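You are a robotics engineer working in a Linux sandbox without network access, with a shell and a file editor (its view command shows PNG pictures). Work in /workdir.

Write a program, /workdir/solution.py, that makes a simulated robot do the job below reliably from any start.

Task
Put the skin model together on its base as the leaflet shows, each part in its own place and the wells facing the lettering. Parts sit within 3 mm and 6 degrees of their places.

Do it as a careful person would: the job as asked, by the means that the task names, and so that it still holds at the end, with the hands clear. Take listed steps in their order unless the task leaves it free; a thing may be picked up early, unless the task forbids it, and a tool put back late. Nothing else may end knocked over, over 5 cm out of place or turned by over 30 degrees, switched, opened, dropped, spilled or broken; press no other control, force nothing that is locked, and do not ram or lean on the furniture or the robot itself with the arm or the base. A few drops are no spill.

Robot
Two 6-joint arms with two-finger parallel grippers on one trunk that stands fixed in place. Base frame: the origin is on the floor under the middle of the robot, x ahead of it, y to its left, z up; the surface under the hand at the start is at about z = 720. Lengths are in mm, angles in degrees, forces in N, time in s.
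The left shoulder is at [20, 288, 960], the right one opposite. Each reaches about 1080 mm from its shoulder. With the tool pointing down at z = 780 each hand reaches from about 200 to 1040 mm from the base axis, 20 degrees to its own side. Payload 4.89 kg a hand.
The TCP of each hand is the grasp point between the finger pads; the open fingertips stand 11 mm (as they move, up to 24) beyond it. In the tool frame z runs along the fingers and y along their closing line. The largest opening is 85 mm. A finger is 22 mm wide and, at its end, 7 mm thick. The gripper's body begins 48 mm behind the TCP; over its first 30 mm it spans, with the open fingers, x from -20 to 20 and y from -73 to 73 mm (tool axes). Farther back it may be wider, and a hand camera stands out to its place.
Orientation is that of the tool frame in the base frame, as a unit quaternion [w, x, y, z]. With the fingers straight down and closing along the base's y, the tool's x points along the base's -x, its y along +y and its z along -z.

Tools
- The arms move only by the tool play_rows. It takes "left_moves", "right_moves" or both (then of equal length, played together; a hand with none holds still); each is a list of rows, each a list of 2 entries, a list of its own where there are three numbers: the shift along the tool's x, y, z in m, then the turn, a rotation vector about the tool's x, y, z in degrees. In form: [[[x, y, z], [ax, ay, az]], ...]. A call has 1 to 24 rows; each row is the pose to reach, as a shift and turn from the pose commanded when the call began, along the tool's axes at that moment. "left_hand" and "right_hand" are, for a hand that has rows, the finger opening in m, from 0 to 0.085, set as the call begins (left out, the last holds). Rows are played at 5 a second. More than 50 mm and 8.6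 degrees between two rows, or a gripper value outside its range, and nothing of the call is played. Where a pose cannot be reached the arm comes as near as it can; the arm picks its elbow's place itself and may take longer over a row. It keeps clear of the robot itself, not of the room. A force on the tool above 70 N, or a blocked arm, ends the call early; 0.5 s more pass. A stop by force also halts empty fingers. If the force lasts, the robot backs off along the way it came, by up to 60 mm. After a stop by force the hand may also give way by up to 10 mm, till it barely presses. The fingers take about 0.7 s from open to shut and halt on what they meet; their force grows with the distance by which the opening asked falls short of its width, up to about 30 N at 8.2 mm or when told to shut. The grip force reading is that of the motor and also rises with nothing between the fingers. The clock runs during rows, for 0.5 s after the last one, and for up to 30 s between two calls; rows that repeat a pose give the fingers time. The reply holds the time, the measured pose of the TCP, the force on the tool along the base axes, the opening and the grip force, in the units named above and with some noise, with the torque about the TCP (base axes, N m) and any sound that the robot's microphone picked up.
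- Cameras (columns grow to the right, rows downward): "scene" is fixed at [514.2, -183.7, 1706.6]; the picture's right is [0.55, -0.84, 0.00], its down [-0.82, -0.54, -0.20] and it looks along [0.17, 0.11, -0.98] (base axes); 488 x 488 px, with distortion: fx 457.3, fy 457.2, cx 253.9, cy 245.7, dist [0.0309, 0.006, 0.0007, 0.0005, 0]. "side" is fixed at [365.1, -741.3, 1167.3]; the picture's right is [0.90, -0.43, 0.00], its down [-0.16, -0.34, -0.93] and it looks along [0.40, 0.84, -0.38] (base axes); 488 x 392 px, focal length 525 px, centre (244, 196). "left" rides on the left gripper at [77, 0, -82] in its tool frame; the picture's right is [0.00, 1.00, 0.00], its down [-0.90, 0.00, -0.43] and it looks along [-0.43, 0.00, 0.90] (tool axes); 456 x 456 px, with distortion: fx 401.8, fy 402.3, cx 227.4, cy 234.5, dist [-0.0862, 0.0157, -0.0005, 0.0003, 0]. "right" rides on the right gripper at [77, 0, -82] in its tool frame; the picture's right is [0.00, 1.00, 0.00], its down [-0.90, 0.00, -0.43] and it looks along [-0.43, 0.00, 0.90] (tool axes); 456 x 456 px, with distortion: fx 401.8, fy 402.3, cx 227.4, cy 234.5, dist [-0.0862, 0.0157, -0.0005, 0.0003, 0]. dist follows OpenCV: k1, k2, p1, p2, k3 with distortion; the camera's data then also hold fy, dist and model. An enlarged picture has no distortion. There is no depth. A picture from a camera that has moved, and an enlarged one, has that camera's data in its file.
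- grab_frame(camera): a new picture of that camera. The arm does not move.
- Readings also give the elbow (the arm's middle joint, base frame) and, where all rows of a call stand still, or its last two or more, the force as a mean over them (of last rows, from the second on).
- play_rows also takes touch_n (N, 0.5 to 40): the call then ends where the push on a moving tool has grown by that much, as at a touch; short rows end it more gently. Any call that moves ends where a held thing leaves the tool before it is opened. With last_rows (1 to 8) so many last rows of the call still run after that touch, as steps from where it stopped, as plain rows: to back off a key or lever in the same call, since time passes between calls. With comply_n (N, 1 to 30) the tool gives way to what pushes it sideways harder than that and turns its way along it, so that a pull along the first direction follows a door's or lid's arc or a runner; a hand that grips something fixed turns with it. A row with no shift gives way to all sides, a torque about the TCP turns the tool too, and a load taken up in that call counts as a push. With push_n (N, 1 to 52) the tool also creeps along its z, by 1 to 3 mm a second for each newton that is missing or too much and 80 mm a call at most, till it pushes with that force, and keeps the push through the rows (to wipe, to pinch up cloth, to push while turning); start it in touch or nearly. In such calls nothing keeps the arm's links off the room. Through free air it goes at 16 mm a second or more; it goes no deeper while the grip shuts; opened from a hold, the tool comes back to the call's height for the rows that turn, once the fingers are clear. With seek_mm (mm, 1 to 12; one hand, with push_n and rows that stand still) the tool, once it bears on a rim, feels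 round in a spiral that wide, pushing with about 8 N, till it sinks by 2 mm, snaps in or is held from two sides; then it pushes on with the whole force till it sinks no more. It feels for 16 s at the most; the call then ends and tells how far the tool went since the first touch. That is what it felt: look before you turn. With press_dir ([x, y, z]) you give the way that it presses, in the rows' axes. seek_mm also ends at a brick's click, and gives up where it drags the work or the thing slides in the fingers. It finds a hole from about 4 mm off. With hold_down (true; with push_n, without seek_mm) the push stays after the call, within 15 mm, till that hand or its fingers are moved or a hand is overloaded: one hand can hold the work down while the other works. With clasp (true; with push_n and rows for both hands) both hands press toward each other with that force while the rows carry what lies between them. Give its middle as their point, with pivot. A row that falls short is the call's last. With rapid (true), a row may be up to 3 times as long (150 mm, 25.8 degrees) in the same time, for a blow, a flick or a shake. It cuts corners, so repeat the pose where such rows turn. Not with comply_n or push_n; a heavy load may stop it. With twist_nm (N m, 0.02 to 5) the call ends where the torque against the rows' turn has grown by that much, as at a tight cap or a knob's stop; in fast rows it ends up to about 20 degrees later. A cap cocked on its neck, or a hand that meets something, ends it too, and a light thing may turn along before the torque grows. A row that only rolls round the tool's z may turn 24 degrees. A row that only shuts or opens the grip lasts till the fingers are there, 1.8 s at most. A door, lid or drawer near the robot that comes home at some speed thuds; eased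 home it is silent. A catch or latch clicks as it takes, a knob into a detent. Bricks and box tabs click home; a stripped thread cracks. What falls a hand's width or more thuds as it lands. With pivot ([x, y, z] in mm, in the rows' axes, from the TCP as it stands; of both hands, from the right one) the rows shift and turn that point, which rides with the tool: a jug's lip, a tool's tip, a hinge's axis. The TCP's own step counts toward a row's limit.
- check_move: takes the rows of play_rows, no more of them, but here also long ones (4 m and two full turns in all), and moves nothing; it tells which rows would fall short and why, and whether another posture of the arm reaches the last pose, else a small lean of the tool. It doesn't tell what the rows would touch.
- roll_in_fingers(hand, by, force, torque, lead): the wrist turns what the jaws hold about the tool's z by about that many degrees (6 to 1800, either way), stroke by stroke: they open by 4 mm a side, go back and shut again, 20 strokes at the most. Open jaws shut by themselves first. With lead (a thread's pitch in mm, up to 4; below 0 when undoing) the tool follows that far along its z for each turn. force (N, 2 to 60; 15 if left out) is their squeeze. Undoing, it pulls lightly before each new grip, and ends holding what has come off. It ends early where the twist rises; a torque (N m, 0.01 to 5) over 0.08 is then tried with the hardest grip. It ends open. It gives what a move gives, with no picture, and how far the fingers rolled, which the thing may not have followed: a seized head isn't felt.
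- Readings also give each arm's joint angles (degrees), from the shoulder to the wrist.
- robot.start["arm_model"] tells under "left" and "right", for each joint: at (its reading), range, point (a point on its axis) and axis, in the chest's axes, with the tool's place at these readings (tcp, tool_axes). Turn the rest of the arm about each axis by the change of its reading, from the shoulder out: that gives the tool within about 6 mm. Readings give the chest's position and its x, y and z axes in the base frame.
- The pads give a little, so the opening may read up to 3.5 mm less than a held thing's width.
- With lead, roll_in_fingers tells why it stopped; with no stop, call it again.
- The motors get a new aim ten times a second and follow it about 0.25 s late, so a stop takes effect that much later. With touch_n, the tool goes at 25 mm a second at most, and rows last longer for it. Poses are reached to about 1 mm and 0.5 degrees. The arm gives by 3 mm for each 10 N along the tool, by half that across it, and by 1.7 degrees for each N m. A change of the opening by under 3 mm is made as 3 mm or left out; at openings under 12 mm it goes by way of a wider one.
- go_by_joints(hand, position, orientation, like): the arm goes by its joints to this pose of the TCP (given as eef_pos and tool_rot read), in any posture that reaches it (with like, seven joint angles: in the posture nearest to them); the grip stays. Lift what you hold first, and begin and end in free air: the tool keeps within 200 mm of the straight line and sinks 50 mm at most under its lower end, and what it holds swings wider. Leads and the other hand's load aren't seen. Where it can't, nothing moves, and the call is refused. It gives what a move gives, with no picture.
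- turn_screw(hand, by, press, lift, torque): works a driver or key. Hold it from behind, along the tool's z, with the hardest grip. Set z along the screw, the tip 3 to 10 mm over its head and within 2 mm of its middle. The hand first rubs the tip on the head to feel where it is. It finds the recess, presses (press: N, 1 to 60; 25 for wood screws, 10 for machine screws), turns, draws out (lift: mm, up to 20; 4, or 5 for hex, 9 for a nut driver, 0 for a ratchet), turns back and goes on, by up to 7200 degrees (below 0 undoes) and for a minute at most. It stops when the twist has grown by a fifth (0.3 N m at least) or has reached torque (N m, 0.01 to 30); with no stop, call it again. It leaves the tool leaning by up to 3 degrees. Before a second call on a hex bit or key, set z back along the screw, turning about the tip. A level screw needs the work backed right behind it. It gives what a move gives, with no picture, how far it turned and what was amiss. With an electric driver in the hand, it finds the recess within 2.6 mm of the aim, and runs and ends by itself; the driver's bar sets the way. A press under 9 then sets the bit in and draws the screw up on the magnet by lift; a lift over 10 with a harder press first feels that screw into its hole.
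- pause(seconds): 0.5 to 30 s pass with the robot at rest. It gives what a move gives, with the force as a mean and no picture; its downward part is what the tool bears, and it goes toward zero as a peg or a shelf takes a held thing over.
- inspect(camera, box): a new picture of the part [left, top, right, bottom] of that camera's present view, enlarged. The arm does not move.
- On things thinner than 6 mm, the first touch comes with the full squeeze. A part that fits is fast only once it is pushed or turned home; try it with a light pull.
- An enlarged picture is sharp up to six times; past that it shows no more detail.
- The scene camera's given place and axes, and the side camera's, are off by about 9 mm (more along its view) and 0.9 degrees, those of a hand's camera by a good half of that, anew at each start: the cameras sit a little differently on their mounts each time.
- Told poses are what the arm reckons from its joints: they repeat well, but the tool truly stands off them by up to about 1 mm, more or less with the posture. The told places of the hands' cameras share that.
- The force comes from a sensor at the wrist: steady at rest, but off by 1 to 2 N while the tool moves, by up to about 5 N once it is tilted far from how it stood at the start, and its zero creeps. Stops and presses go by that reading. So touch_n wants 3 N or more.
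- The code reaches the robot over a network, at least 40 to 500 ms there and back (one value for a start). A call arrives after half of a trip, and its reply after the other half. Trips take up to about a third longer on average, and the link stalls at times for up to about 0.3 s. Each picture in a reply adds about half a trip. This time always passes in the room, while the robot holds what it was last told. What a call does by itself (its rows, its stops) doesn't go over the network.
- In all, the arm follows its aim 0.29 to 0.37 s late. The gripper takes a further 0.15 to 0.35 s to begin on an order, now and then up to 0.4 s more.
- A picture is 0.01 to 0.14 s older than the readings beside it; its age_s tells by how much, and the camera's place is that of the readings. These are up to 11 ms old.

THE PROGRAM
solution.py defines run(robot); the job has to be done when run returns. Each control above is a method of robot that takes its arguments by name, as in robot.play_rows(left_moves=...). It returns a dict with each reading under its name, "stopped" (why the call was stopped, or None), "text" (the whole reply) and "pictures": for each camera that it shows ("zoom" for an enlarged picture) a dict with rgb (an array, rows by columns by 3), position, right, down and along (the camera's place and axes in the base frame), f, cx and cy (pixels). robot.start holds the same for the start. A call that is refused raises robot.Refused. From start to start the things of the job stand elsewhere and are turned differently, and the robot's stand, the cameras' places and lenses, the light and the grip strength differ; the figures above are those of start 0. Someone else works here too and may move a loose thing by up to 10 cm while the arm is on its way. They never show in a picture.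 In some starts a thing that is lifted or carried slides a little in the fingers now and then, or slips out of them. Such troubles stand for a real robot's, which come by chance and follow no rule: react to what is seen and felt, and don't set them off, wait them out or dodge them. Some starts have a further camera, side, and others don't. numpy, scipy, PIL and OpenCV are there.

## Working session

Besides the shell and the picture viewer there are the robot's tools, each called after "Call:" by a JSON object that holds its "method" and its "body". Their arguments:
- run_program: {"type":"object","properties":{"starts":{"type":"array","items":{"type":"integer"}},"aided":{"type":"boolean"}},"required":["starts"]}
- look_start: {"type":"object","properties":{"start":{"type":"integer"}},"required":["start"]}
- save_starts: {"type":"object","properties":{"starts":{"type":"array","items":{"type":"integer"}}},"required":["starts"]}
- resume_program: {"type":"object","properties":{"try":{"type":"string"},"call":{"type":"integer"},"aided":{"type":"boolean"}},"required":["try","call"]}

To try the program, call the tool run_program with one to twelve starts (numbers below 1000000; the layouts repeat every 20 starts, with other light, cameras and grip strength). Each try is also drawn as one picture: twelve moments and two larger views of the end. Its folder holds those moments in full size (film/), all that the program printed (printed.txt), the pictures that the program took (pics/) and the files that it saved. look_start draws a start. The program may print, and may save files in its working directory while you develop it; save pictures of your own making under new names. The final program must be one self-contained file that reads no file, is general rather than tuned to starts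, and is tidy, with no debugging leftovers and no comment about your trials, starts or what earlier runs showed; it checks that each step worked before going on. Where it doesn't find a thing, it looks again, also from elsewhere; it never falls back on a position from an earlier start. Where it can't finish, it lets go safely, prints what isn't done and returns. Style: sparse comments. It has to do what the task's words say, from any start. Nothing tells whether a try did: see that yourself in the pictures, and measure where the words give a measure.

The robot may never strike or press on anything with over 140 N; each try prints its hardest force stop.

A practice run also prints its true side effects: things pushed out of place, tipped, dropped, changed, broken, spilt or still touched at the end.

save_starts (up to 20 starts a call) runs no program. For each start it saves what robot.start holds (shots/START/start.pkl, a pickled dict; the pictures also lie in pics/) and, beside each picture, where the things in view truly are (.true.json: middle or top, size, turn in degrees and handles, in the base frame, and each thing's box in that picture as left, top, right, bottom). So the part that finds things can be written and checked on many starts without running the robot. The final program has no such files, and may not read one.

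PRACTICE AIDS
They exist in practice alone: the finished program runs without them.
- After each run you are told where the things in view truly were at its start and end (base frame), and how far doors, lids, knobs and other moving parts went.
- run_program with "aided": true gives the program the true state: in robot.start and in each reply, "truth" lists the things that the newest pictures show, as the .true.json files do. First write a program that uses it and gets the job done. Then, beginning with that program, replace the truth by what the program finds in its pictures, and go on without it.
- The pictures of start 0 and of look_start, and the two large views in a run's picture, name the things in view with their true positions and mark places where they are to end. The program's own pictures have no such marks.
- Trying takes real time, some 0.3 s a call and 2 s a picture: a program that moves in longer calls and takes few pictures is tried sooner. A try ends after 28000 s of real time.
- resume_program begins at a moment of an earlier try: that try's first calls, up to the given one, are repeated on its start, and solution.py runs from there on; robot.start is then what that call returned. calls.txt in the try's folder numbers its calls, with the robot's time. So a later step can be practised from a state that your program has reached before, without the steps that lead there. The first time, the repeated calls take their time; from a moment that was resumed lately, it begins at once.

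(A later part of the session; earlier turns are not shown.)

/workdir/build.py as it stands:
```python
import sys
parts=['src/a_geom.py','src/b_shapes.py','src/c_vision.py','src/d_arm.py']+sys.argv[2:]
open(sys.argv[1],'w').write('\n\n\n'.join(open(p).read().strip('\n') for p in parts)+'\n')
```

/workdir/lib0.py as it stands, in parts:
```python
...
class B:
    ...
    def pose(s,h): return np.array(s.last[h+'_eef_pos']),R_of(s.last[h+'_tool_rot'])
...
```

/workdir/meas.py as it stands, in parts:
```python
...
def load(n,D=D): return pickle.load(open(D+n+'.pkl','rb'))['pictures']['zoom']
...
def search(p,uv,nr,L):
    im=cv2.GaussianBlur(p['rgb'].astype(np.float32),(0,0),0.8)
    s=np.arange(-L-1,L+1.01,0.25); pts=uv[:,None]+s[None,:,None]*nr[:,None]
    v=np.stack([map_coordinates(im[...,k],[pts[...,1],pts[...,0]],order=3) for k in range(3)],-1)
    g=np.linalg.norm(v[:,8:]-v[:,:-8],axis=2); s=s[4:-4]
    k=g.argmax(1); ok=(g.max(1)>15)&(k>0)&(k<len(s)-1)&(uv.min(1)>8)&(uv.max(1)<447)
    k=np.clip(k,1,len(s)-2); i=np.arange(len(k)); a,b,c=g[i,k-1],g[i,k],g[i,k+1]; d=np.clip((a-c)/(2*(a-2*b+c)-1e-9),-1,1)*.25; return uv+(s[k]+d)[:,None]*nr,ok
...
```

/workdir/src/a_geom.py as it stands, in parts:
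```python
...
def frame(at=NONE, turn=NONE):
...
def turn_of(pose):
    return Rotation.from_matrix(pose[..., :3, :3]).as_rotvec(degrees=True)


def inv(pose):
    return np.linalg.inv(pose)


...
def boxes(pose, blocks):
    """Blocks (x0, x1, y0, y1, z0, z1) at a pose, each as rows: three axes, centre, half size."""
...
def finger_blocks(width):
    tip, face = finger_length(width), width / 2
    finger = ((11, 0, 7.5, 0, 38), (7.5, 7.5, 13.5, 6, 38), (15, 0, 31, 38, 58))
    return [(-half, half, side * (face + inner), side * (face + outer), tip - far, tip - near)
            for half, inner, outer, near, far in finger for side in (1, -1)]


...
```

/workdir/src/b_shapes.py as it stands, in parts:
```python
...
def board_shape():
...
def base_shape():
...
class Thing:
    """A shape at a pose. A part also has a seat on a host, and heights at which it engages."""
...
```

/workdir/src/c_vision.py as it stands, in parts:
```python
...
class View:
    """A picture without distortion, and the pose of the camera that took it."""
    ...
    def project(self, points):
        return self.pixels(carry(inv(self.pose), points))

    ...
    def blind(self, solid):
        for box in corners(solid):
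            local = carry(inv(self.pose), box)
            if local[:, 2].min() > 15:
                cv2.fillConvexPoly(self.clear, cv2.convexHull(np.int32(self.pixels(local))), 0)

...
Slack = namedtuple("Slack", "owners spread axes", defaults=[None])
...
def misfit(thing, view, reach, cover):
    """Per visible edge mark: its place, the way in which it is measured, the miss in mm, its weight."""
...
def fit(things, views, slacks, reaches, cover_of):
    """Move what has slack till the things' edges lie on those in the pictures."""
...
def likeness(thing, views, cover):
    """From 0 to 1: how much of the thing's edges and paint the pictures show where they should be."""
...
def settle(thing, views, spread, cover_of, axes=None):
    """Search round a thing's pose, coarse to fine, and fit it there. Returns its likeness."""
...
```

Call:
{"method": "run_program", "body": {"starts": [13,14,15,16,17,18,19,59,29,34], "aided": true}}

```text
start 13: the program ran to its end; ended at 53 s after 42 calls; force stops 0; side effects: none; picture: runs/011_start13/film.png
truly, at the start (base frame, mm): fat layer middle [853.0, 222.0, 741.0], turned 107.0 degrees; dermis layer middle [870.0, -90.0, 746.0], turned -90.0 degrees; epidermis layer middle [801.0, 40.0, 734.0], turned -90.0 degrees; model artery middle [750.0, 240.0, 742.0], turned -90.0 degrees; model vein middle [750.0, -160.0, 742.0], turned -90.0 degrees; hair follicle middle [660.0, 265.0, 762.0], turned -90.0 degrees; sweat gland middle [659.0, -95.0, 751.0], turned -122.0 degrees; nerve ending middle [654.0, 159.0, 748.0], turned -11.0 degrees; hair follicle middle [660.0, -185.0, 762.0], turned -90.0 degrees; purple toner plug middle [642.0, -327.0, 726.0], turned 90.0 degrees; yellow toner plug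 middle [642.0, -284.0, 726.0], turned 90.0 degrees; red toner plug middle [642.0, -369.0, 726.0], turned 90.0 degrees; orange toner plug middle [642.0, -412.0, 726.0], turned 90.0 degrees; yellow toner plug middle [702.0, -306.0, 726.0], turned 90.0 degrees; purple toner plug middle [702.0, -348.0, 726.0], turned 90.0 degrees; skin model base middle [705.0, 40.0, 776.0], turned -90.0 degrees
truly, at the end (base frame, mm): fat layer middle [853.0, 222.0, 741.0], turned 107.0 degrees; dermis layer middle [870.0, -90.0, 746.0], turned -90.0 degrees; epidermis layer middle [801.0, 40.0, 734.0], turned -90.0 degrees; model artery middle [750.0, 240.0, 742.0], turned -90.0 degrees; model vein middle [750.0, -160.0, 742.0], turned -90.0 degrees; hair follicle middle [660.0, 265.0, 762.0], turned -90.0 degrees; sweat gland middle [659.0, -95.0, 751.0], turned -122.0 degrees; nerve ending middle [654.0, 159.0, 748.0], turned -11.0 degrees; hair follicle middle [660.0, -185.0, 762.0], turned -90.0 degrees; green toner plug middle [642.0, -497.0, 726.0], turned 90.0 degrees; blue toner plug middle [642.0, -454.0, 726.0], turned 90.0 degrees; orange toner plug middle [642.0, -412.0, 726.0], turned 90.0 degrees; red toner plug middle [642.0, -369.0, 726.0], turned 90.0 degrees; purple toner plug middle [642.0, -327.0, 726.0], turned 90.0 degrees; purple face towel middle [700.0, 476.0, 743.0], its own corners [[628.0, 554.0, 728.0], [622.0, 397.0, 739.0], [764.0, 405.0, 753.0], [716.0, 532.0, 763.0]], 29% lying open; white towel dish middle [700.0, 475.0, 740.0], turned -90.0 degrees
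True [390.3 479.5 910.1]
True [ 389.9 -479.8  910. ]
left 0 0 [645.  42. 968.] True True [644.2  41.3 967.4]
left -45.0 20 [649.  99. 885.] True True [648.   98.7 885.1]
left -90.0 0 [706.  51. 864.] True True [706.5  51.4 863.5]
left 45.0 20 [646. -16. 885.] True True [646.5 -16.3 884. ]
left 90.0 0 [704.  29. 864.] True True [704.1  28.8 863. ]
left [ 627.  212. 1045.] True True [ 627.5  211.9 1045.4]
right 0 0 [641.  41. 966.] True True [640.7  41.5 965.2]
right 45.0 20 [645. -19. 882.] True True [645.1 -18.8 881.9]
right 90.0 0 [704.  25. 862.] True True [703.5  25.2 861.1]
right -45.0 20 [646. 100. 882.] True True [647.  100.4 881.7]
right -90.0 0 [706.  55. 862.] True True [706.   54.3 861.8]
right [ 624. -129. 1043.] True True [ 623.7 -128.4 1042.4]

start 14: the program ran to its end; ended at 57 s after 42 calls; force stops 0; side effects: none; picture: runs/011_start14/film.png
truly, at the start (base frame, mm): fat layer middle [817.0, 288.0, 741.0], turned 1.0 degrees; dermis layer middle [870.0, 10.0, 746.0], turned -90.0 degrees; epidermis layer middle [851.0, 197.0, 734.0], turned -178.0 degrees; model artery middle [750.0, 340.0, 742.0], turned -90.0 degrees; model vein middle [750.0, -60.0, 742.0], turned -90.0 degrees; hair follicle middle [660.0, 365.0, 762.0], turned -90.0 degrees; sweat gland middle [683.0, 14.0, 751.0], turned 63.0 degrees; nerve ending middle [671.0, 444.0, 740.0], turned 142.0 degrees; hair follicle middle [660.0, -85.0, 762.0], turned -90.0 degrees; yellow toner plug middle [642.0, -184.0, 726.0], turned 90.0 degrees; purple toner plug middle [642.0, -227.0, 726.0], turned 90.0 degrees; yellow toner plug middle [702.0, -206.0, 726.0], turned 90.0 degrees; red toner plug middle [642.0, -269.0, 726.0], turned 90.0 degrees;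 purple toner plug middle [702.0, -248.0, 726.0], turned 90.0 degrees; red toner plug middle [702.0, -290.0, 726.0], turned 90.0 degrees; orange toner plug middle [642.0, -312.0, 726.0], turned 90.0 degrees
truly, at the end (base frame, mm): fat layer middle [817.0, 288.0, 741.0], turned 1.0 degrees; dermis layer middle [870.0, 10.0, 746.0], turned -90.0 degrees; epidermis layer middle [851.0, 197.0, 734.0], turned -178.0 degrees; model artery middle [750.0, 340.0, 742.0], turned -90.0 degrees; model vein middle [750.0, -60.0, 742.0], turned -90.0 degrees; hair follicle middle [660.0, 365.0, 762.0], turned -90.0 degrees; sweat gland middle [683.0, 14.0, 751.0], turned 63.0 degrees; nerve ending middle [671.0, 444.0, 740.0], turned 142.0 degrees; hair follicle middle [660.0, -85.0, 762.0], turned -90.0 degrees; green toner plug middle [642.0, -397.0, 726.0], turned 90.0 degrees; blue toner plug middle [642.0, -354.0, 726.0], turned 90.0 degrees; orange toner plug middle [642.0, -312.0, 726.0], turned 90.0 degrees; purple face towel middle [700.0, 576.0, 743.0], its own corners [[628.0, 654.0, 728.0], [622.0, 497.0, 739.0], [764.0, 505.0, 753.0], [716.0, 632.0, 763.0]], 29% lying open; green toner plug middle [702.0, -418.0, 726.0], turned 90.0 degrees; white towel dish middle [700.0, 575.0, 740.0], turned -90.0 degrees; red toner plug middle [642.0, -269.0, 726.0], turned 90.0 degrees
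True [389.7 479.5 910.1]
True [ 389.7 -479.6  910. ]
left 0 0 [640. 141. 966.] True True [640.3 140.8 965. ]
left -45.0 20 [646. 201. 882.] True True [646.4 200.9 881.8]
left -90.0 0 [706. 155. 862.] True True [705.9 155.5 861.6]
left 45.0 20 [644.  81. 882.] True True [644.5  81.1 881.4]
left 90.0 0 [704. 125. 862.] True True [703.6 125.  862.1]
left [ 623.  311. 1043.] True True [ 623.   311.4 1042.9]
right 0 0 [641. 141. 965.] True True [641.1 141.1 965.4]
right 45.0 20 [645.  81. 881.] True True [644.9  81.1 881.1]
right 90.0 0 [704. 126. 862.] True True [703.7 125.5 861.1]
right -45.0 20 [646. 200. 881.] True True [646.7 200.1 881.6]
right -90.0 0 [706. 154. 862.] True True [706.1 154.7 861.7]
right [ 624.  -29. 1043.] True True [ 623.7  -29.5 1042.7]

start 15: the program ran to its end; ended at 53 s after 42 calls; force stops 0; side effects: none; picture: runs/011_start15/film.png
truly, at the start (base frame, mm): fat layer middle [848.0, 234.0, 741.0], turned -79.0 degrees; dermis layer middle [884.0, -130.0, 746.0], turned -95.0 degrees; epidermis layer middle [801.0, 40.0, 734.0], turned -90.0 degrees; model artery middle [750.0, 240.0, 742.0], turned -90.0 degrees; model vein middle [750.0, -160.0, 742.0], turned -90.0 degrees; hair follicle middle [660.0, 265.0, 762.0], turned -90.0 degrees; sweat gland middle [668.0, -91.0, 751.0], turned -11.0 degrees; nerve ending middle [669.0, 185.0, 748.0], turned -117.0 degrees; hair follicle middle [660.0, -185.0, 762.0], turned -90.0 degrees; yellow toner plug middle [642.0, -284.0, 726.0], turned 90.0 degrees; purple toner plug middle [642.0, -327.0, 726.0], turned 90.0 degrees; yellow toner plug middle [702.0, -306.0, 726.0], turned 90.0 degrees; red toner plug middle [642.0, -369.0, 726.0], turned 90.0 degrees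; purple face towel middle [700.0, 476.0, 743.0], its own corners [[628.0, 554.0, 728.0], [622.0, 397.0, 739.0], [764.0, 405.0, 753.0], [716.0, 532.0, 763.0]], 29% lying open; purple toner plug middle [702.0, -348.0, 726.0], turned 90.0 degrees; skin model base middle [705.0, 40.0, 776.0], turned -90.0 degrees
truly, at the end (base frame, mm): fat layer middle [848.0, 234.0, 741.0], turned -79.0 degrees; dermis layer middle [884.0, -130.0, 746.0], turned -95.0 degrees; epidermis layer middle [801.0, 40.0, 734.0], turned -90.0 degrees; model artery middle [750.0, 240.0, 742.0], turned -90.0 degrees; model vein middle [750.0, -160.0, 742.0], turned -90.0 degrees; hair follicle middle [660.0, 265.0, 762.0], turned -90.0 degrees; sweat gland middle [668.0, -91.0, 751.0], turned -11.0 degrees; nerve ending middle [669.0, 185.0, 748.0], turned -117.0 degrees; hair follicle middle [660.0, -185.0, 762.0], turned -90.0 degrees; green toner plug middle [642.0, -497.0, 726.0], turned 90.0 degrees; blue toner plug middle [642.0, -454.0, 726.0], turned 90.0 degrees; orange toner plug middle [642.0, -412.0, 726.0], turned 90.0 degrees; red toner plug middle [642.0, -369.0, 726.0], turned 90.0 degrees; purple toner plug middle [642.0, -327.0, 726.0], turned 90.0 degrees; purple face towel middle [700.0, 476.0, 743.0], its own corners [[628.0, 554.0, 728.0], [622.0, 397.0, 739.0], [764.0, 405.0, 753.0], [716.0, 532.0, 763.0]], 29% lying open; white towel dish middle [700.0, 475.0, 740.0], turned -90.0 degrees
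True [390.1 479.7 910. ]
True [ 390.  -479.6  909.8]
left 0 0 [639.  41. 965.] True True [639.3  40.6 964.8]
left -45.0 20 [646. 101. 881.] True True [645.3 101.4 880.8]
left -90.0 0 [706.  56. 861.] True True [706.1  56.1 861.4]
left 45.0 20 [644. -19. 881.] True True [644.3 -19.4 880.2]
left 90.0 0 [704.  24. 861.] True True [704.5  24.7 860.9]
left [ 622.  211. 1042.] True True [ 621.   210.9 1042.3]
right 0 0 [640.  41. 965.] True True [640.3  40.6 964.6]
right 45.0 20 [645. -19. 881.] True True [644.7 -19.5 881.3]
right 90.0 0 [704.  25. 861.] True True [704.4  24.9 861.8]
right -45.0 20 [646. 100. 881.] True True [646.1 100.6 881. ]
right -90.0 0 [706.  55. 861.] True True [706.2  54.9 861.6]
right [ 623. -129. 1042.] True True [ 622.5 -129.2 1041.3]

start 16: the program ran to its end; ended at 55 s after 42 calls; force stops 0; side effects: none; picture: runs/011_start16/film.png
truly, at the start (base frame, mm): fat layer middle [868.0, 261.0, 741.0], turned -115.0 degrees; dermis layer middle [880.0, -90.0, 746.0], turned -105.0 degrees; epidermis layer middle [801.0, 90.0, 734.0], turned -90.0 degrees; model artery middle [750.0, 290.0, 742.0], turned -90.0 degrees; model vein middle [750.0, -110.0, 742.0], turned -90.0 degrees; hair follicle middle [660.0, 315.0, 762.0], turned -90.0 degrees; sweat gland middle [692.0, -77.0, 751.0], turned 14.0 degrees; nerve ending middle [587.0, 162.0, 740.0], turned -177.0 degrees; hair follicle middle [660.0, -135.0, 762.0], turned -90.0 degrees; yellow toner plug middle [642.0, -234.0, 726.0], turned 90.0 degrees; purple toner plug middle [642.0, -277.0, 726.0], turned 90.0 degrees; red toner plug middle [642.0, -319.0, 726.0], turned 90.0 degrees; yellow toner plug middle [702.0, -256.0, 726.0], turned 90.0 degrees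; purple toner plug middle [702.0, -298.0, 726.0], turned 90.0 degrees; orange toner plug middle [642.0, -362.0, 726.0], turned 90.0 degrees; red toner plug middle [702.0, -340.0, 726.0], turned 90.0 degrees
truly, at the end (base frame, mm): fat layer middle [868.0, 261.0, 741.0], turned -115.0 degrees; dermis layer middle [880.0, -90.0, 746.0], turned -105.0 degrees; epidermis layer middle [801.0, 90.0, 734.0], turned -90.0 degrees; model artery middle [750.0, 290.0, 742.0], turned -90.0 degrees; model vein middle [750.0, -110.0, 742.0], turned -90.0 degrees; hair follicle middle [660.0, 315.0, 762.0], turned -90.0 degrees; sweat gland middle [692.0, -77.0, 751.0], turned 14.0 degrees; nerve ending middle [587.0, 162.0, 740.0], turned -177.0 degrees; hair follicle middle [660.0, -135.0, 762.0], turned -90.0 degrees; green toner plug middle [642.0, -447.0, 726.0], turned 90.0 degrees; blue toner plug middle [642.0, -404.0, 726.0], turned 90.0 degrees; orange toner plug middle [642.0, -362.0, 726.0], turned 90.0 degrees; red toner plug middle [642.0, -319.0, 726.0], turned 90.0 degrees; purple face towel middle [700.0, 526.0, 743.0], its own corners [[628.0, 604.0, 728.0], [622.0, 447.0, 739.0], [764.0, 455.0, 753.0], [716.0, 582.0, 763.0]], 29% lying open; white towel dish middle [700.0, 525.0, 740.0], turned -90.0 degrees; green toner plug middle [702.0, -468.0, 726.0], turned 90.0 degrees
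True [389.6 479.1 910. ]
True [ 389.5 -479.9  909.7]
left 0 0 [640.  92. 966.] True True [640.5  91.8 965. ]
left -45.0 20 [646. 151. 881.] True True [646.  151.5 881.8]
left -90.0 0 [706. 105. 862.] True True [706.1 105.  861.6]
left 45.0 20 [644.  31. 881.] True True [645.   31.  881.4]
left 90.0 0 [704.  75. 862.] True True [703.3  74.7 861.5]
left [ 623.  262. 1043.] True True [ 623.1  262.  1043.1]
right 0 0 [641.  91. 965.] True True [640.4  91.1 964.9]
right 45.0 20 [645.  31. 881.] True True [645.6  30.9 881.5]
right 90.0 0 [704.  75. 862.] True True [704.   74.9 860.9]
right -45.0 20 [646. 150. 881.] True True [646.3 149.8 881.5]
right -90.0 0 [706. 105. 862.] True True [705.9 104.9 861.5]
right [ 624.  -79. 1043.] True True [ 624.5  -78.7 1043.3]

start 17: the program ran to its end; ended at 58 s after 42 calls; force stops 0; side effects: none; picture: runs/011_start17/film.png
truly, at the start (base frame, mm): fat layer middle [894.0, -8.0, 741.0], turned 94.0 degrees; dermis layer middle [870.0, -190.0, 746.0], turned -90.0 degrees; epidermis layer middle [801.0, -60.0, 734.0], turned -90.0 degrees; model artery middle [750.0, 140.0, 742.0], turned -90.0 degrees; model vein middle [750.0, -260.0, 742.0], turned -90.0 degrees; hair follicle middle [660.0, 165.0, 762.0], turned -90.0 degrees; sweat gland middle [690.0, -349.0, 743.0], turned -12.0 degrees; nerve ending middle [691.0, 169.0, 748.0], turned -174.0 degrees; hair follicle middle [660.0, -285.0, 762.0], turned -90.0 degrees; yellow toner plug middle [642.0, -384.0, 726.0], turned 90.0 degrees; purple toner plug middle [642.0, -427.0, 726.0], turned 90.0 degrees; red toner plug middle [642.0, -469.0, 726.0], turned 90.0 degrees; skin model base middle [705.0, -60.0, 776.0], turned -90.0 degrees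; orange toner plug middle [642.0, -512.0, 726.0], turned 90.0 degrees; yellow toner plug middle [702.0, -406.0, 726.0], turned 90.0 degrees; purple toner plug middle [702.0, -448.0, 726.0], turned 90.0 degrees
truly, at the end (base frame, mm): fat layer middle [894.0, -8.0, 741.0], turned 94.0 degrees; dermis layer middle [870.0, -190.0, 746.0], turned -90.0 degrees; epidermis layer middle [801.0, -60.0, 734.0], turned -90.0 degrees; model artery middle [750.0, 140.0, 742.0], turned -90.0 degrees; model vein middle [750.0, -260.0, 742.0], turned -90.0 degrees; hair follicle middle [660.0, 165.0, 762.0], turned -90.0 degrees; sweat gland middle [690.0, -349.0, 743.0], turned -12.0 degrees; nerve ending middle [691.0, 169.0, 748.0], turned -174.0 degrees; hair follicle middle [660.0, -285.0, 762.0], turned -90.0 degrees; red toner plug middle [642.0, -469.0, 726.0], turned 90.0 degrees; orange toner plug middle [642.0, -512.0, 726.0], turned 90.0 degrees; purple toner plug middle [642.0, -427.0, 726.0], turned 90.0 degrees; blue toner plug middle [642.0, -554.0, 726.0], turned 90.0 degrees; yellow toner plug middle [642.0, -384.0, 726.0], turned 90.0 degrees; green toner plug middle [642.0, -597.0, 726.0], turned 90.0 degrees; red toner plug middle [702.0, -490.0, 726.0], turned 90.0 degrees
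True [389.5 479.4 909.7]
True [ 389.7 -479.4  909.5]
left 0 0 [640. -59. 966.] True True [639.8 -59.3 964.5]
left -45.0 20 [646.   1. 881.] True True [6.465e+02 8.000e-01 8.812e+02]
left -90.0 0 [706. -45. 862.] True True [705.7 -44.5 861.5]
left 45.0 20 [ 644. -119.  881.] True True [ 644.7 -119.   881.8]
left 90.0 0 [704. -75. 862.] True True [703.8 -75.1 861.8]
left [ 623.  111. 1043.] True True [ 622.4  110.3 1042.6]
right 0 0 [641. -60. 966.] True True [640.5 -59.5 965.9]
right 45.0 20 [ 645. -119.  882.] True True [ 645.  -119.5  881.7]
right 90.0 0 [704. -75. 862.] True True [704.3 -74.5 862. ]
right -45.0 20 [646.  -0. 882.] True True [ 6.456e+02 -2.000e-01  8.819e+02]
right -90.0 0 [706. -45. 862.] True True [705.9 -45.3 861.8]
right [ 623. -230. 1043.] True True [ 622.9 -229.6 1043. ]

start 18: the program ran to its end; ended at 51 s after 42 calls; force stops 0; side effects: none; picture: runs/011_start18/film.png
truly, at the start (base frame, mm): fat layer middle [893.0, 206.0, 741.0], turned -90.0 degrees; dermis layer middle [870.0, -90.0, 746.0], turned -90.0 degrees; epidermis layer middle [801.0, 40.0, 734.0], turned -90.0 degrees; model artery middle [750.0, 240.0, 742.0], turned -90.0 degrees; model vein middle [750.0, -160.0, 742.0], turned -90.0 degrees; hair follicle middle [660.0, 265.0, 762.0], turned -90.0 degrees; sweat gland middle [660.0, -238.0, 743.0], turned -114.0 degrees; nerve ending middle [699.0, 332.0, 740.0], turned 29.0 degrees; hair follicle middle [660.0, -185.0, 762.0], turned -90.0 degrees; yellow toner plug middle [642.0, -284.0, 726.0], turned 90.0 degrees; purple toner plug middle [642.0, -327.0, 726.0], turned 90.0 degrees; red toner plug middle [642.0, -369.0, 726.0], turned 90.0 degrees; skin model base middle [705.0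, 40.0, 776.0], turned -90.0 degrees; orange toner plug middle [642.0, -412.0, 726.0], turned 90.0 degrees; yellow toner plug middle [702.0, -306.0, 726.0], turned 90.0 degrees; purple toner plug middle [702.0, -348.0, 726.0], turned 90.0 degrees
truly, at the end (base frame, mm): fat layer middle [893.0, 206.0, 741.0], turned -90.0 degrees; dermis layer middle [870.0, -90.0, 746.0], turned -90.0 degrees; epidermis layer middle [801.0, 40.0, 734.0], turned -90.0 degrees; model artery middle [750.0, 240.0, 742.0], turned -90.0 degrees; model vein middle [750.0, -160.0, 742.0], turned -90.0 degrees; hair follicle middle [660.0, 265.0, 762.0], turned -90.0 degrees; sweat gland middle [660.0, -238.0, 743.0], turned -114.0 degrees; nerve ending middle [699.0, 332.0, 740.0], turned 29.0 degrees; hair follicle middle [660.0, -185.0, 762.0], turned -90.0 degrees; green toner plug middle [642.0, -497.0, 726.0], turned 90.0 degrees; blue toner plug middle [642.0, -454.0, 726.0], turned 90.0 degrees; orange toner plug middle [642.0, -412.0, 726.0], turned 90.0 degrees; red toner plug middle [642.0, -369.0, 726.0], turned 90.0 degrees; purple toner plug middle [642.0, -327.0, 726.0], turned 90.0 degrees; purple face towel middle [700.0, 476.0, 743.0], its own corners [[628.0, 554.0, 728.0], [622.0, 397.0, 739.0], [764.0, 405.0, 753.0], [716.0, 532.0, 763.0]], 29% lying open; white towel dish middle [700.0, 475.0, 740.0], turned -90.0 degrees
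True [389.7 479.6 910. ]
True [ 389.6 -480.   909.6]
left 0 0 [640.  40. 966.] True True [640.1  40.2 964.7]
left -45.0 20 [645. 100. 881.] True True [645.   99.9 881.4]
left -90.0 0 [706.  55. 862.] True True [705.1  55.7 862.1]
left 45.0 20 [645. -20. 881.] True True [644.9 -19.9 880.8]
left 90.0 0 [704.  25. 862.] True True [704.5  24.4 862.3]
left [ 622.  210. 1043.] True True [ 622.3  210.5 1042.4]
right 0 0 [641.  40. 965.] True True [640.7  40.1 964.8]
right 45.0 20 [645. -19. 881.] True True [645.2 -19.8 881.2]
right 90.0 0 [705.  25. 861.] True True [705.2  25.  861.6]
right -45.0 20 [646. 100. 881.] True True [645.6 100.  880.8]
right -90.0 0 [705.  55. 861.] True True [705.9  54.3 862.2]
right [ 623. -130. 1042.] True True [ 622.5 -129.8 1042.8]

start 19: the program ran to its end; ended at 70 s after 42 calls; force stops 0; side effects: none; picture: runs/011_start19/film.png
truly, at the start (base frame, mm): fat layer middle [873.0, 239.0, 741.0], turned 89.0 degrees; dermis layer middle [898.0, -3.0, 746.0], turned 93.0 degrees; epidermis layer middle [801.0, 40.0, 734.0], turned -90.0 degrees; model artery middle [750.0, 240.0, 742.0], turned -90.0 degrees; model vein middle [750.0, -160.0, 742.0], turned -90.0 degrees; hair follicle middle [660.0, 265.0, 762.0], turned -90.0 degrees; sweat gland middle [682.0, -81.0, 751.0], turned 71.0 degrees; nerve ending middle [647.0, 179.0, 748.0], turned 20.0 degrees; hair follicle middle [660.0, -185.0, 762.0], turned -90.0 degrees; yellow toner plug middle [702.0, -306.0, 726.0], turned 90.0 degrees; purple toner plug middle [642.0, -327.0, 726.0], turned 90.0 degrees; yellow toner plug middle [642.0, -284.0, 726.0], turned 90.0 degrees; purple toner plug middle [702.0, -348.0, 726.0], turned 90.0 degrees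; red toner plug middle [642.0, -369.0, 726.0], turned 90.0 degrees; red toner plug middle [702.0, -390.0, 726.0], turned 90.0 degrees; orange toner plug middle [642.0, -412.0, 726.0], turned 90.0 degrees
truly, at the end (base frame, mm): fat layer middle [873.0, 239.0, 741.0], turned 89.0 degrees; dermis layer middle [898.0, -3.0, 746.0], turned 93.0 degrees; epidermis layer middle [801.0, 40.0, 734.0], turned -90.0 degrees; model artery middle [750.0, 240.0, 742.0], turned -90.0 degrees; model vein middle [750.0, -160.0, 742.0], turned -90.0 degrees; hair follicle middle [660.0, 265.0, 762.0], turned -90.0 degrees; sweat gland middle [682.0, -81.0, 751.0], turned 71.0 degrees; nerve ending middle [647.0, 179.0, 748.0], turned 20.0 degrees; hair follicle middle [660.0, -185.0, 762.0], turned -90.0 degrees; green toner plug middle [642.0, -497.0, 726.0], turned 90.0 degrees; blue toner plug middle [642.0, -454.0, 726.0], turned 90.0 degrees; orange toner plug middle [642.0, -412.0, 726.0], turned 90.0 degrees; red toner plug middle [642.0, -369.0, 726.0], turned 90.0 degrees; purple toner plug middle [642.0, -327.0, 726.0], turned 90.0 degrees; purple face towel middle [700.0, 476.0, 743.0], its own corners [[628.0, 554.0, 728.0], [622.0, 397.0, 739.0], [764.0, 405.0, 753.0], [716.0, 532.0, 763.0]], 29% lying open; white towel dish middle [700.0, 475.0, 740.0], turned -90.0 degrees
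True [389.7 479.8 910.1]
True [ 389.6 -479.4  910. ]
left 0 0 [640.  41. 965.] True True [639.9  40.7 965.1]
left -45.0 20 [646. 101. 881.] True True [646.1 101.1 881.5]
left -90.0 0 [706.  55. 862.] True True [705.9  55.9 861.5]
left 45.0 20 [644. -19. 881.] True True [644.9 -19.5 880.9]
left 90.0 0 [704.  25. 862.] True True [703.9  24.7 861.4]
left [ 623.  211. 1043.] True True [ 622.6  211.4 1043.3]
right 0 0 [641.  41. 965.] True True [640.4  41.3 964.9]
right 45.0 20 [645. -18. 882.] True True [645.5 -18.9 881.3]
right 90.0 0 [704.  26. 862.] True True [703.6  26.  861.6]
right -45.0 20 [647. 100. 882.] True True [646.2 100.1 881.2]
right -90.0 0 [706.  54. 862.] True True [706.9  54.1 861.6]
right [ 624. -129. 1043.] True True [ 623.8 -128.7 1043.2]

start 59: the program ran to its end; ended at 58 s after 42 calls; force stops 0; side effects: none; picture: runs/011_start59/film.png
truly, at the start (base frame, mm): fat layer middle [873.0, 239.0, 741.0], turned 89.0 degrees; dermis layer middle [898.0, -3.0, 746.0], turned 93.0 degrees; epidermis layer middle [801.0, 40.0, 734.0], turned -90.0 degrees; model artery middle [750.0, 240.0, 742.0], turned -90.0 degrees; model vein middle [750.0, -160.0, 742.0], turned -90.0 degrees; hair follicle middle [660.0, 265.0, 762.0], turned -90.0 degrees; sweat gland middle [682.0, -81.0, 751.0], turned 71.0 degrees; nerve ending middle [647.0, 179.0, 748.0], turned 20.0 degrees; hair follicle middle [660.0, -185.0, 762.0], turned -90.0 degrees; yellow toner plug middle [642.0, -284.0, 726.0], turned 90.0 degrees; purple face towel middle [700.0, 476.0, 743.0], its own corners [[628.0, 554.0, 728.0], [622.0, 397.0, 739.0], [764.0, 405.0, 753.0], [716.0, 532.0, 763.0]], 29% lying open; yellow toner plug middle [702.0,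 -306.0, 726.0], turned 90.0 degrees; purple toner plug middle [642.0, -327.0, 726.0], turned 90.0 degrees; white towel dish middle [700.0, 475.0, 740.0], turned -90.0 degrees; purple toner plug middle [702.0, -348.0, 726.0], turned 90.0 degrees; red toner plug middle [642.0, -369.0, 726.0], turned 90.0 degrees
truly, at the end (base frame, mm): fat layer middle [873.0, 239.0, 741.0], turned 89.0 degrees; dermis layer middle [898.0, -3.0, 746.0], turned 93.0 degrees; epidermis layer middle [801.0, 40.0, 734.0], turned -90.0 degrees; model artery middle [750.0, 240.0, 742.0], turned -90.0 degrees; model vein middle [750.0, -160.0, 742.0], turned -90.0 degrees; hair follicle middle [660.0, 265.0, 762.0], turned -90.0 degrees; sweat gland middle [682.0, -81.0, 751.0], turned 71.0 degrees; nerve ending middle [647.0, 179.0, 748.0], turned 20.0 degrees; hair follicle middle [660.0, -185.0, 762.0], turned -90.0 degrees; green toner plug middle [642.0, -497.0, 726.0], turned 90.0 degrees; blue toner plug middle [642.0, -454.0, 726.0], turned 90.0 degrees; orange toner plug middle [642.0, -412.0, 726.0], turned 90.0 degrees; red toner plug middle [642.0, -369.0, 726.0], turned 90.0 degrees; purple toner plug middle [642.0, -327.0, 726.0], turned 90.0 degrees; purple face towel middle [700.0, 476.0, 743.0], its own corners [[628.0, 554.0, 728.0], [622.0, 397.0, 739.0], [764.0, 405.0, 753.0], [716.0, 532.0, 763.0]], 29% lying open; white towel dish middle [700.0, 475.0, 740.0], turned -90.0 degrees
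True [390.1 480.  909.7]
True [ 389.8 -479.8  910. ]
left 0 0 [640.  40. 966.] True True [639.8  40.6 965.1]
left -45.0 20 [645. 100. 881.] True True [645.2 100.5 881.7]
left -90.0 0 [705.  56. 862.] True True [705.7  55.8 861.8]
left 45.0 20 [645. -20. 881.] True True [644.5 -19.6 880.8]
left 90.0 0 [705.  24. 862.] True True [704.7  24.8 861.5]
left [ 623.  210. 1043.] True True [ 622.3  210.1 1042.9]
right 0 0 [641.  40. 965.] True True [640.8  40.5 965.4]
right 45.0 20 [645. -19. 882.] True True [645.2 -19.5 881.9]
right 90.0 0 [705.  26. 862.] True True [704.6  25.7 861.8]
right -45.0 20 [646. 100. 882.] True True [646.1  99.3 881.3]
right -90.0 0 [705.  54. 862.] True True [705.6  54.5 861.5]
right [ 624. -130. 1043.] True True [ 623.9 -130.  1043.4]

start 29: the program ran to its end; ended at 60 s after 42 calls; force stops 0; side effects: none; picture: runs/011_start29/film.png
truly, at the start (base frame, mm): fat layer middle [870.0, 220.0, 741.0], turned -90.0 degrees; dermis layer middle [882.0, 21.0, 746.0], turned -81.0 degrees; epidermis layer middle [801.0, 90.0, 734.0], turned -90.0 degrees; model artery middle [750.0, 290.0, 742.0], turned -90.0 degrees; model vein middle [750.0, -110.0, 742.0], turned -90.0 degrees; hair follicle middle [660.0, 315.0, 762.0], turned -90.0 degrees; sweat gland middle [677.0, -199.0, 727.0], turned 0.0 degrees; nerve ending middle [631.0, 348.0, 740.0], turned -169.0 degrees; hair follicle middle [660.0, -135.0, 762.0], turned -90.0 degrees; yellow toner plug middle [702.0, -256.0, 726.0], turned 90.0 degrees; purple toner plug middle [702.0, -298.0, 726.0], turned 90.0 degrees; yellow toner plug middle [642.0, -234.0, 726.0], turned 90.0 degrees; purple toner plug middle [642.0, -277.0, 726.0], turned 90.0 degrees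; red toner plug middle [642.0, -319.0, 726.0], turned 90.0 degrees; red toner plug middle [702.0, -340.0, 726.0], turned 90.0 degrees; orange toner plug middle [642.0, -362.0, 726.0], turned 90.0 degrees
truly, at the end (base frame, mm): fat layer middle [870.0, 220.0, 741.0], turned -90.0 degrees; dermis layer middle [882.0, 21.0, 746.0], turned -81.0 degrees; epidermis layer middle [801.0, 90.0, 734.0], turned -90.0 degrees; model artery middle [750.0, 290.0, 742.0], turned -90.0 degrees; model vein middle [750.0, -110.0, 742.0], turned -90.0 degrees; hair follicle middle [660.0, 315.0, 762.0], turned -90.0 degrees; sweat gland middle [677.0, -199.0, 727.0], turned 0.0 degrees; nerve ending middle [631.0, 348.0, 740.0], turned -169.0 degrees; hair follicle middle [660.0, -135.0, 762.0], turned -90.0 degrees; green toner plug middle [642.0, -447.0, 726.0], turned 90.0 degrees; blue toner plug middle [642.0, -404.0, 726.0], turned 90.0 degrees; orange toner plug middle [642.0, -362.0, 726.0], turned 90.0 degrees; red toner plug middle [642.0, -319.0, 726.0], turned 90.0 degrees; purple face towel middle [700.0, 526.0, 743.0], its own corners [[628.0, 604.0, 728.0], [622.0, 447.0, 739.0], [764.0, 455.0, 753.0], [716.0, 582.0, 763.0]], 29% lying open; white towel dish middle [700.0, 525.0, 740.0], turned -90.0 degrees; green toner plug middle [702.0, -468.0, 726.0], turned 90.0 degrees
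True [389.6 479.7 909.9]
True [ 389.8 -479.6  909.8]
left 0 0 [640.  91. 965.] True True [640.3  90.7 965.3]
left -45.0 20 [646. 151. 881.] True True [645.9 150.8 881. ]
left -90.0 0 [706. 105. 862.] True True [706.1 105.7 860.8]
left 45.0 20 [644.  31. 881.] True True [643.9  31.1 881.4]
left 90.0 0 [704.  75. 862.] True True [703.9  75.  861.6]
left [ 623.  261. 1043.] True True [ 623.   261.4 1042.7]
right 0 0 [641.  91. 965.] True True [639.9  91.3 965.1]
right 45.0 20 [645.  31. 881.] True True [645.1  30.4 881.3]
right 90.0 0 [704.  75. 861.] True True [703.9  75.  861.3]
right -45.0 20 [646. 150. 881.] True True [646.6 150.1 881.4]
right -90.0 0 [706. 105. 861.] True True [705.5 104.6 861.7]
right [ 623.  -79. 1043.] True True [ 623.6  -78.7 1043. ]

start 34: the program ran to its end; ended at 52 s after 42 calls; force stops 0; side effects: none; picture: runs/011_start34/film.png
truly, at the start (base frame, mm): fat layer middle [817.0, 288.0, 741.0], turned 1.0 degrees; dermis layer middle [870.0, 10.0, 746.0], turned -90.0 degrees; epidermis layer middle [851.0, 197.0, 734.0], turned -178.0 degrees; model artery middle [750.0, 340.0, 742.0], turned -90.0 degrees; model vein middle [750.0, -60.0, 742.0], turned -90.0 degrees; hair follicle middle [660.0, 365.0, 762.0], turned -90.0 degrees; sweat gland middle [683.0, 14.0, 751.0], turned 63.0 degrees; nerve ending middle [671.0, 444.0, 740.0], turned 142.0 degrees; hair follicle middle [660.0, -85.0, 762.0], turned -90.0 degrees; yellow toner plug middle [642.0, -184.0, 726.0], turned 90.0 degrees; purple toner plug middle [642.0, -227.0, 726.0], turned 90.0 degrees; red toner plug middle [642.0, -269.0, 726.0], turned 90.0 degrees; yellow toner plug middle [702.0, -206.0, 726.0], turned 90.0 degrees;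 purple toner plug middle [702.0, -248.0, 726.0], turned 90.0 degrees; orange toner plug middle [642.0, -312.0, 726.0], turned 90.0 degrees; red toner plug middle [702.0, -290.0, 726.0], turned 90.0 degrees
truly, at the end (base frame, mm): fat layer middle [817.0, 288.0, 741.0], turned 1.0 degrees; dermis layer middle [870.0, 10.0, 746.0], turned -90.0 degrees; epidermis layer middle [851.0, 197.0, 734.0], turned -178.0 degrees; model artery middle [750.0, 340.0, 742.0], turned -90.0 degrees; model vein middle [750.0, -60.0, 742.0], turned -90.0 degrees; hair follicle middle [660.0, 365.0, 762.0], turned -90.0 degrees; sweat gland middle [683.0, 14.0, 751.0], turned 63.0 degrees; nerve ending middle [671.0, 444.0, 740.0], turned 142.0 degrees; hair follicle middle [660.0, -85.0, 762.0], turned -90.0 degrees; green toner plug middle [642.0, -397.0, 726.0], turned 90.0 degrees; blue toner plug middle [642.0, -354.0, 726.0], turned 90.0 degrees; orange toner plug middle [642.0, -312.0, 726.0], turned 90.0 degrees; purple face towel middle [700.0, 576.0, 743.0], its own corners [[628.0, 654.0, 728.0], [622.0, 497.0, 739.0], [764.0, 505.0, 753.0], [716.0, 632.0, 763.0]], 29% lying open; green toner plug middle [702.0, -418.0, 726.0], turned 90.0 degrees; white towel dish middle [700.0, 575.0, 740.0], turned -90.0 degrees; red toner plug middle [642.0, -269.0, 726.0], turned 90.0 degrees
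True [389.4 480.2 909.6]
True [ 389.6 -479.8  909.4]
left 0 0 [639. 141. 965.] True True [639.1 140.6 965.6]
left -45.0 20 [646. 201. 881.] True True [645.5 201.4 881. ]
left -90.0 0 [706. 156. 862.] True True [706.  155.5 861.9]
left 45.0 20 [644.  81. 881.] True True [643.9  80.4 881. ]
left 90.0 0 [704. 124. 862.] True True [704.2 124.1 861.6]
left [ 622.  311. 1043.] True True [ 621.   311.6 1042.3]
right 0 0 [640. 141. 965.] True True [640.  141.6 965.3]
right 45.0 20 [645.  81. 881.] True True [644.8  81.1 881.1]
right 90.0 0 [704. 125. 861.] True True [703.9 124.8 861. ]
right -45.0 20 [646. 200. 881.] True True [646.5 200.4 880.8]
right -90.0 0 [706. 155. 861.] True True [706.5 154.6 861.5]
right [ 623.  -29. 1042.] True True [ 623.5  -29.4 1042.7]
```

```bash
cd /workdir && cat > dev/util.py <<'E'
import glob,pickle,re,sys,time,cv2,numpy as np
sys.path.insert(0,'/workdir')
from lib import *
np.set_printoptions(precision=2,suppress=True,linewidth=200)
def logs(only=None):
    fs=sorted(glob.glob('/workdir/runs/0[01][901]_start*/log.pkl'),key=lambda f:int(re.search(r'start(\d+)',f)[1]))
    for f in fs:
        s=int(re.search(r'start(\d+)',f)[1])
        if not only or s in only: yield s,pickle.load(open(f,'rb'))
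def truth(log):
    T={}
    for k,r in log.items():
        for t in r.get('truth',[]): T[(t['name'],tuple(t['centre']))]=t
    return list(T.values())
def draw(view,things,cover_of=None,k=2):
    im=cv2.resize(view.rgb.astype(np.uint8)[:,:,::-1],None,fx=k,fy=k,interpolation=cv2.INTER_CUBIC)
    m=cv2.resize(view.clear,None,fx=k,fy=k,interpolation=cv2.INTER_NEAREST)
    cv2.drawContours(im,cv2.findContours(m,cv2.RETR_LIST,cv2.CHAIN_APPROX_SIMPLE)[0],-1,(255,255,0),1)
    for t in things:
        if t.pose is None: continue
        cover=cover_of(t) if cover_of else np.empty((0,5,3))
        pts,_,miss,w=misfit(t,view,0.9,cover)
        if not len(pts): continue
        for p,m in zip(view.project(pts),miss):
            cv2.circle(im,tuple(np.int32(((p+0.5)*k-0.5)*8)),8,(0,255,0) if np.isfinite(m) else (255,0,255),-1,cv2.LINE_AA,3)
    return im
def sheet(ims,cols,path,size=None):
    size=size or max(i.shape[0] for i in ims)
    ims=[cv2.resize(i,(size,size),interpolation=cv2.INTER_AREA) for i in ims]
    while len(ims)%cols: ims.append(np.zeros_like(ims[0]))
    cv2.imwrite(path,np.vstack([np.hstack(ims[i:i+cols]) for i in range(0,len(ims),cols)]))
def handview(r,side):
    v=View(r['pictures']['zoom']); tool,w=r['tools'][side]
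    v.blind(boxes(tool,finger_blocks(w))); return v
E
cat > dev/t_cal.py <<'E'
from util import *
only=[int(a) for a in sys.argv[2:]]
infl=float(sys.argv[1])
rng=np.random.default_rng(1)
for s,log in logs(only):
    by=np.mean([t['centre'][1] for t in truth(log) if t['name'].startswith('model')])
    for side in('left','right'):
        t0=time.time()
        base=Thing('base',base_shape()); board=Thing('board',board_shape())
        cover=lambda t: np.concatenate([base.solid]) if t is board else np.empty((0,5,3))
        base.pose=frame((705+rng.normal()*12,by+rng.normal()*12,728),(0,0,rng.normal()))
        views=[handview(log[f'cal_{side}{i}'],side) for i in range(5)]
        err=frame(rng.normal(size=3)*3*infl,rng.normal(size=3)*0.4*infl)
        for v in views: v.pose=v.told@err
        l0=settle(base,views[:1],(15,15,1,.2,.2,3),cover)
        fit([base],views,[Slack(views,(5,5,5,1,1,1)),Slack([base],(20,20,1,.2,.2,3),frame(base.middle))],(12,10,8,6,4,2.5,1.5,1,.8),cover)
        fix=inv(views[0].told)@views[0].pose
        print(s,side[0],'%.2f'%l0,base.pose[:3,3]-(705,by,728),turn_of(base.pose),fix[:3,3],turn_of(fix),np.array([likeness(base,[v],cover(base)) for v in views]),'%.1f'%(time.time()-t0))
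        if only: sheet([draw(v,[base]) for v in views],3,f'/workdir/v/{side}.png',640)
E
python3 build.py lib.py && cd dev && python3 t_cal.py 0
```

```text
0 l 0.94 [-0.41 -0.06 -0.45] [-0.02  0.07 -0.03] [ 4.1   0.67 -3.55] [-0.28 -0.15 -0.02] [0.94 0.84 0.9  0.87 0.91] 0.3
0 r 0.95 [-0.62 -0.27 -0.1 ] [-0.12  0.08  0.18] [ 2.32  0.16 -2.71] [-0.23  0.07  0.19] [0.95 0.87 0.9  0.86 0.9 ] 0.3
1 l 0.94 [-0.17  0.4  -0.6 ] [ 0.11  0.04 -0.17] [-1.76 -2.25 -2.68] [0.63 0.24 0.15] [0.94 0.86 0.91 0.86 0.9 ] 0.3
1 r 0.76 [-0.59  0.23 -0.4 ] [ 0.07  0.08 -0.03] [-0.76  0.87 -7.17] [-0.   -0.2  -0.72] [0.95 0.87 0.91 0.87 0.91] 0.3
2 l 0.94 [ 0.3   0.37 -0.52] [ 0.   -0.06  0.32] [ 1.01  4.02 -4.05] [-0.18  0.17 -0.79] [0.94 0.87 0.9  0.87 0.91] 0.3
2 r 0.96 [0.57 0.33 1.81] [ 0.13 -0.03  0.04] [-2.03  0.18  1.02] [-0.41 -0.09 -0.28] [0.96 0.89 0.91 0.87 0.9 ] 0.3
3 l 0.95 [0.48 0.15 0.59] [ 0.07  0.01 -0.14] [ 4.75 -0.59 -1.8 ] [-0.22 -0.09 -0.18] [0.95 0.88 0.9  0.88 0.9 ] 0.3
3 r 0.94 [0.08 0.25 0.22] [ 0.06 -0.02  0.04] [ 1.16  3.67 -5.38] [-0.44 -0.06  0.23] [0.95 0.85 0.91 0.89 0.9 ] 0.3
5 l 0.73 [ 0.07  0.16 -0.75] [ 0.06 -0.01 -0.19] [-2.72  0.81 -8.25] [-0.43  0.44 -0.1 ] [0.94 0.84 0.92 0.86 0.9 ] 0.3
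5 r 0.94 [ 0.71 -0.17  1.11] [-0.02 -0.04  0.15] [-0.41 -2.31  4.91] [-0.11  0.19 -0.05] [0.94 0.86 0.89 0.88 0.91] 0.3
6 l 0.94 [0.08 0.69 0.38] [ 0.17 -0.01 -0.37] [ 3.6  3.7 -1.4] [ 0.49 -0.15 -0.28] [0.94 0.87 0.92 0.85 0.91] 0.3
6 r 0.94 [0.63 0.03 0.57] [0.08 0.02 0.11] [-0.6   0.68  2.42] [0.25 0.54 0.12] [0.94 0.87 0.9  0.86 0.9 ] 0.3
8 l 0.94 [-0.23  0.62 -0.45] [-0.04  0.1   0.1 ] [-1.75 -3.81 -1.95] [ 0.18  0.13 -0.28] [0.94 0.87 0.9  0.87 0.91] 0.3
8 r 0.95 [ 0.24 -0.05 -1.22] [-0.08  0.05 -0.08] [ 1.46 -2.81 -4.41] [-0.38  0.27 -0.01] [0.95 0.89 0.91 0.88 0.91] 0.3
9 l 0.94 [-0.66 -0.46 -0.9 ] [-0.04  0.08  0.  ] [ 1.41 -0.71 -2.69] [-0.01 -0.07  0.85] [0.93 0.86 0.9  0.88 0.91] 0.3
9 r 0.73 [0.21 0.13 0.04] [ 0.11 -0.03 -0.3 ] [3.28 0.1  7.78] [ 0.49 -0.4  -0.02] [0.94 0.84 0.91 0.88 0.91] 0.3
10 l 0.94 [-0.19 -0.22 -0.28] [ 0.01  0.06 -0.14] [ 1.4  -5.81 -4.04] [ 0.15 -0.11 -0.43] [0.94 0.87 0.91 0.88 0.91] 0.3
10 r 0.94 [-0.28 -0.   -0.72] [-0.12  0.06  0.28] [-0.88 -1.39 -5.26] [-0.17  0.28  0.24] [0.94 0.88 0.91 0.87 0.91] 0.3
11 l 0.95 [0.11 0.01 1.27] [0.06 0.01 0.3 ] [-3.7   3.28  5.57] [ 0.21  0.02 -0.71] [0.95 0.84 0.9  0.88 0.9 ] 0.3
11 r 0.94 [0.08 0.23 1.69] [ 0.06 -0.01  0.08] [ 0.35 -0.21  5.75] [ 0.11 -0.28 -0.13] [0.94 0.84 0.89 0.88 0.9 ] 0.3
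12 l 0.96 [ 0.03 -0.46  0.72] [-0.11  0.04  0.01] [1.21 9.43 6.97] [0.2  0.41 0.08] [0.95 0.85 0.9  0.87 0.91] 0.3
12 r 0.96 [ 0.32 -0.16  0.27] [-0.01 -0.03 -0.03] [-5.18  2.3  -1.37] [ 0.43 -0.05 -0.04] [0.96 0.85 0.92 0.86 0.91] 0.3
13 l 0.75 [-9.2  -9.75 -1.2 ] [-0.24  0.18 -2.64] [ -0.85  -3.79 -10.19] [-1.56 -0.41  2.53] [0.84 0.57 0.65 0.37 0.38] 0.3
13 r 0.95 [-0.3  -0.33  1.09] [-0.08 -0.   -0.17] [ 0.52 -2.33 -2.37] [ 0.02 -0.17  0.11] [0.95 0.86 0.9  0.87 0.91] 0.3
14 l 0.95 [-0.29 -0.13  0.16] [ 0.1   0.05 -0.25] [ 4.67 -0.85 -0.7 ] [ 0.26 -0.68  0.23] [0.94 0.86 0.89 0.88 0.91] 0.3
14 r 0.96 [-0.3   0.07  1.26] [ 0.02  0.07 -0.08] [ 2.88 -0.65  7.66] [-0.17 -0.38  0.67] [0.95 0.89 0.91 0.85 0.89] 0.3
15 l 0.95 [ 0.51 -0.13 -0.12] [-0.05 -0.13  0.12] [ 1.28  6.06 -0.33] [ 0.2   0.58 -0.45] [0.95 0.85 0.92 0.86 0.91] 0.3
15 r 0.95 [ 0.52  0.76 -0.51] [-0.14 -0.15  0.16] [ 1.96 -0.73 -1.26] [-0.02  0.36  0.23] [0.95 0.87 0.89 0.87 0.91] 0.3
16 l 0.94 [ 0.11 -0.07 -0.39] [-0.04  0.09 -0.25] [ 0.71 -0.65  2.83] [ 0.01 -0.59  0.57] [0.94 0.86 0.9  0.89 0.91] 0.3
16 r 0.95 [ 0.18 -0.28 -1.32] [-0.05  0.02 -0.15] [-0.91  1.21 -2.  ] [-0.26  0.08 -0.08] [0.95 0.87 0.9  0.87 0.91] 0.3
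17 l 0.94 [ 0.05 -0.1   0.23] [-0.07  0.    0.13] [-0.01  2.57 -1.08] [ 0.32  0.26 -0.3 ] [0.94 0.86 0.9  0.89 0.91] 0.3
17 r 0.95 [0.9  0.01 1.98] [-0.17 -0.1   0.25] [1.94 0.39 2.33] [ 0.15  0.49 -0.5 ] [0.95 0.85 0.91 0.87 0.91] 0.3
18 l 0.77 [ 0.29  0.52 -0.22] [ 0.06 -0.02  0.07] [-3.02  4.45 -8.6 ] [-0.49  0.23 -0.15] [0.95 0.86 0.91 0.87 0.91] 0.3
18 r 0.92 [0.87 0.57 1.59] [ 0.17 -0.12 -0.09] [ 5.65 -1.66  0.31] [ 0.34 -0.76  0.23] [0.93 0.87 0.88 0.87 0.89] 0.3
19 l 0.94 [-0.04 -0.5   0.2 ] [-0.06  0.05 -0.18] [-1.74  0.81  2.57] [0.08 0.19 0.29] [0.94 0.86 0.9  0.88 0.9 ] 0.3
19 r 0.95 [-0.21 -0.21  1.27] [-0.03  0.05 -0.13] [ 0.53 -1.74  2.5 ] [ 0.4  -0.01 -0.04] [0.95 0.88 0.9  0.88 0.9 ] 0.3
24 l 0.94 [1.06 0.45 2.01] [ 0.12 -0.06 -0.32] [-1.33 -3.31  5.54] [-0.07  0.2   0.17] [0.94 0.89 0.91 0.85 0.91] 0.3
24 r 0.95 [0.42 0.4  2.34] [-0.09 -0.13  0.18] [-3.29  0.06  3.87] [ 0.39  0.16 -0.22] [0.96 0.89 0.9  0.88 0.9 ] 0.3
29 l 0.94 [ 0.81 -0.46  1.87] [-0.19 -0.08  0.39] [-1.74 -2.13  3.83] [ 0.19  0.44 -0.36] [0.94 0.84 0.9  0.89 0.91] 0.3
29 r 0.95 [ 0.04 -0.2   0.83] [-0.14 -0.01  0.11] [6.96 1.36 0.72] [-0.23  0.22  0.11] [0.94 0.86 0.89 0.88 0.9 ] 0.3
34 l 0.95 [-0.22  0.48  1.7 ] [-0.    0.07  0.  ] [-1.42  1.32  5.17] [ 0.17 -0.74  0.73] [0.95 0.85 0.9  0.88 0.91] 0.3
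34 r 0.96 [-0.2  -0.27  0.36] [-0.1  -0.02  0.11] [ 1.03  1.28 -0.85] [-0.2   0.11  0.18] [0.95 0.88 0.91 0.86 0.89] 0.3
47 l 0.92 [ 0.16 -0.61  1.14] [-0.24  0.04  0.02] [-2.54 -2.12  1.43] [ 0.45 -0.33 -0.01] [0.93 0.85 0.89 0.88 0.91] 0.3
47 r 0.92 [-0.38 -0.58  0.76] [-0.14  0.09  0.19] [-6.48  0.13  4.37] [ 0.35 -0.72 -0.46] [0.96 0.88 0.89 0.85 0.9 ] 0.3
59 l 0.93 [ 0.95 -0.2  -0.62] [-0.1  -0.2   0.31] [3.89 6.13 4.43] [ 0.14 -0.05 -0.47] [0.93 0.85 0.9  0.88 0.89] 0.3
59 r 0.94 [ 0.61 -0.21 -0.01] [ 0.   -0.09  0.05] [ 4.8   0.31 -5.44] [ 0.32  0.21 -0.53] [0.95 0.85 0.91 0.88 0.9 ] 0.3
```

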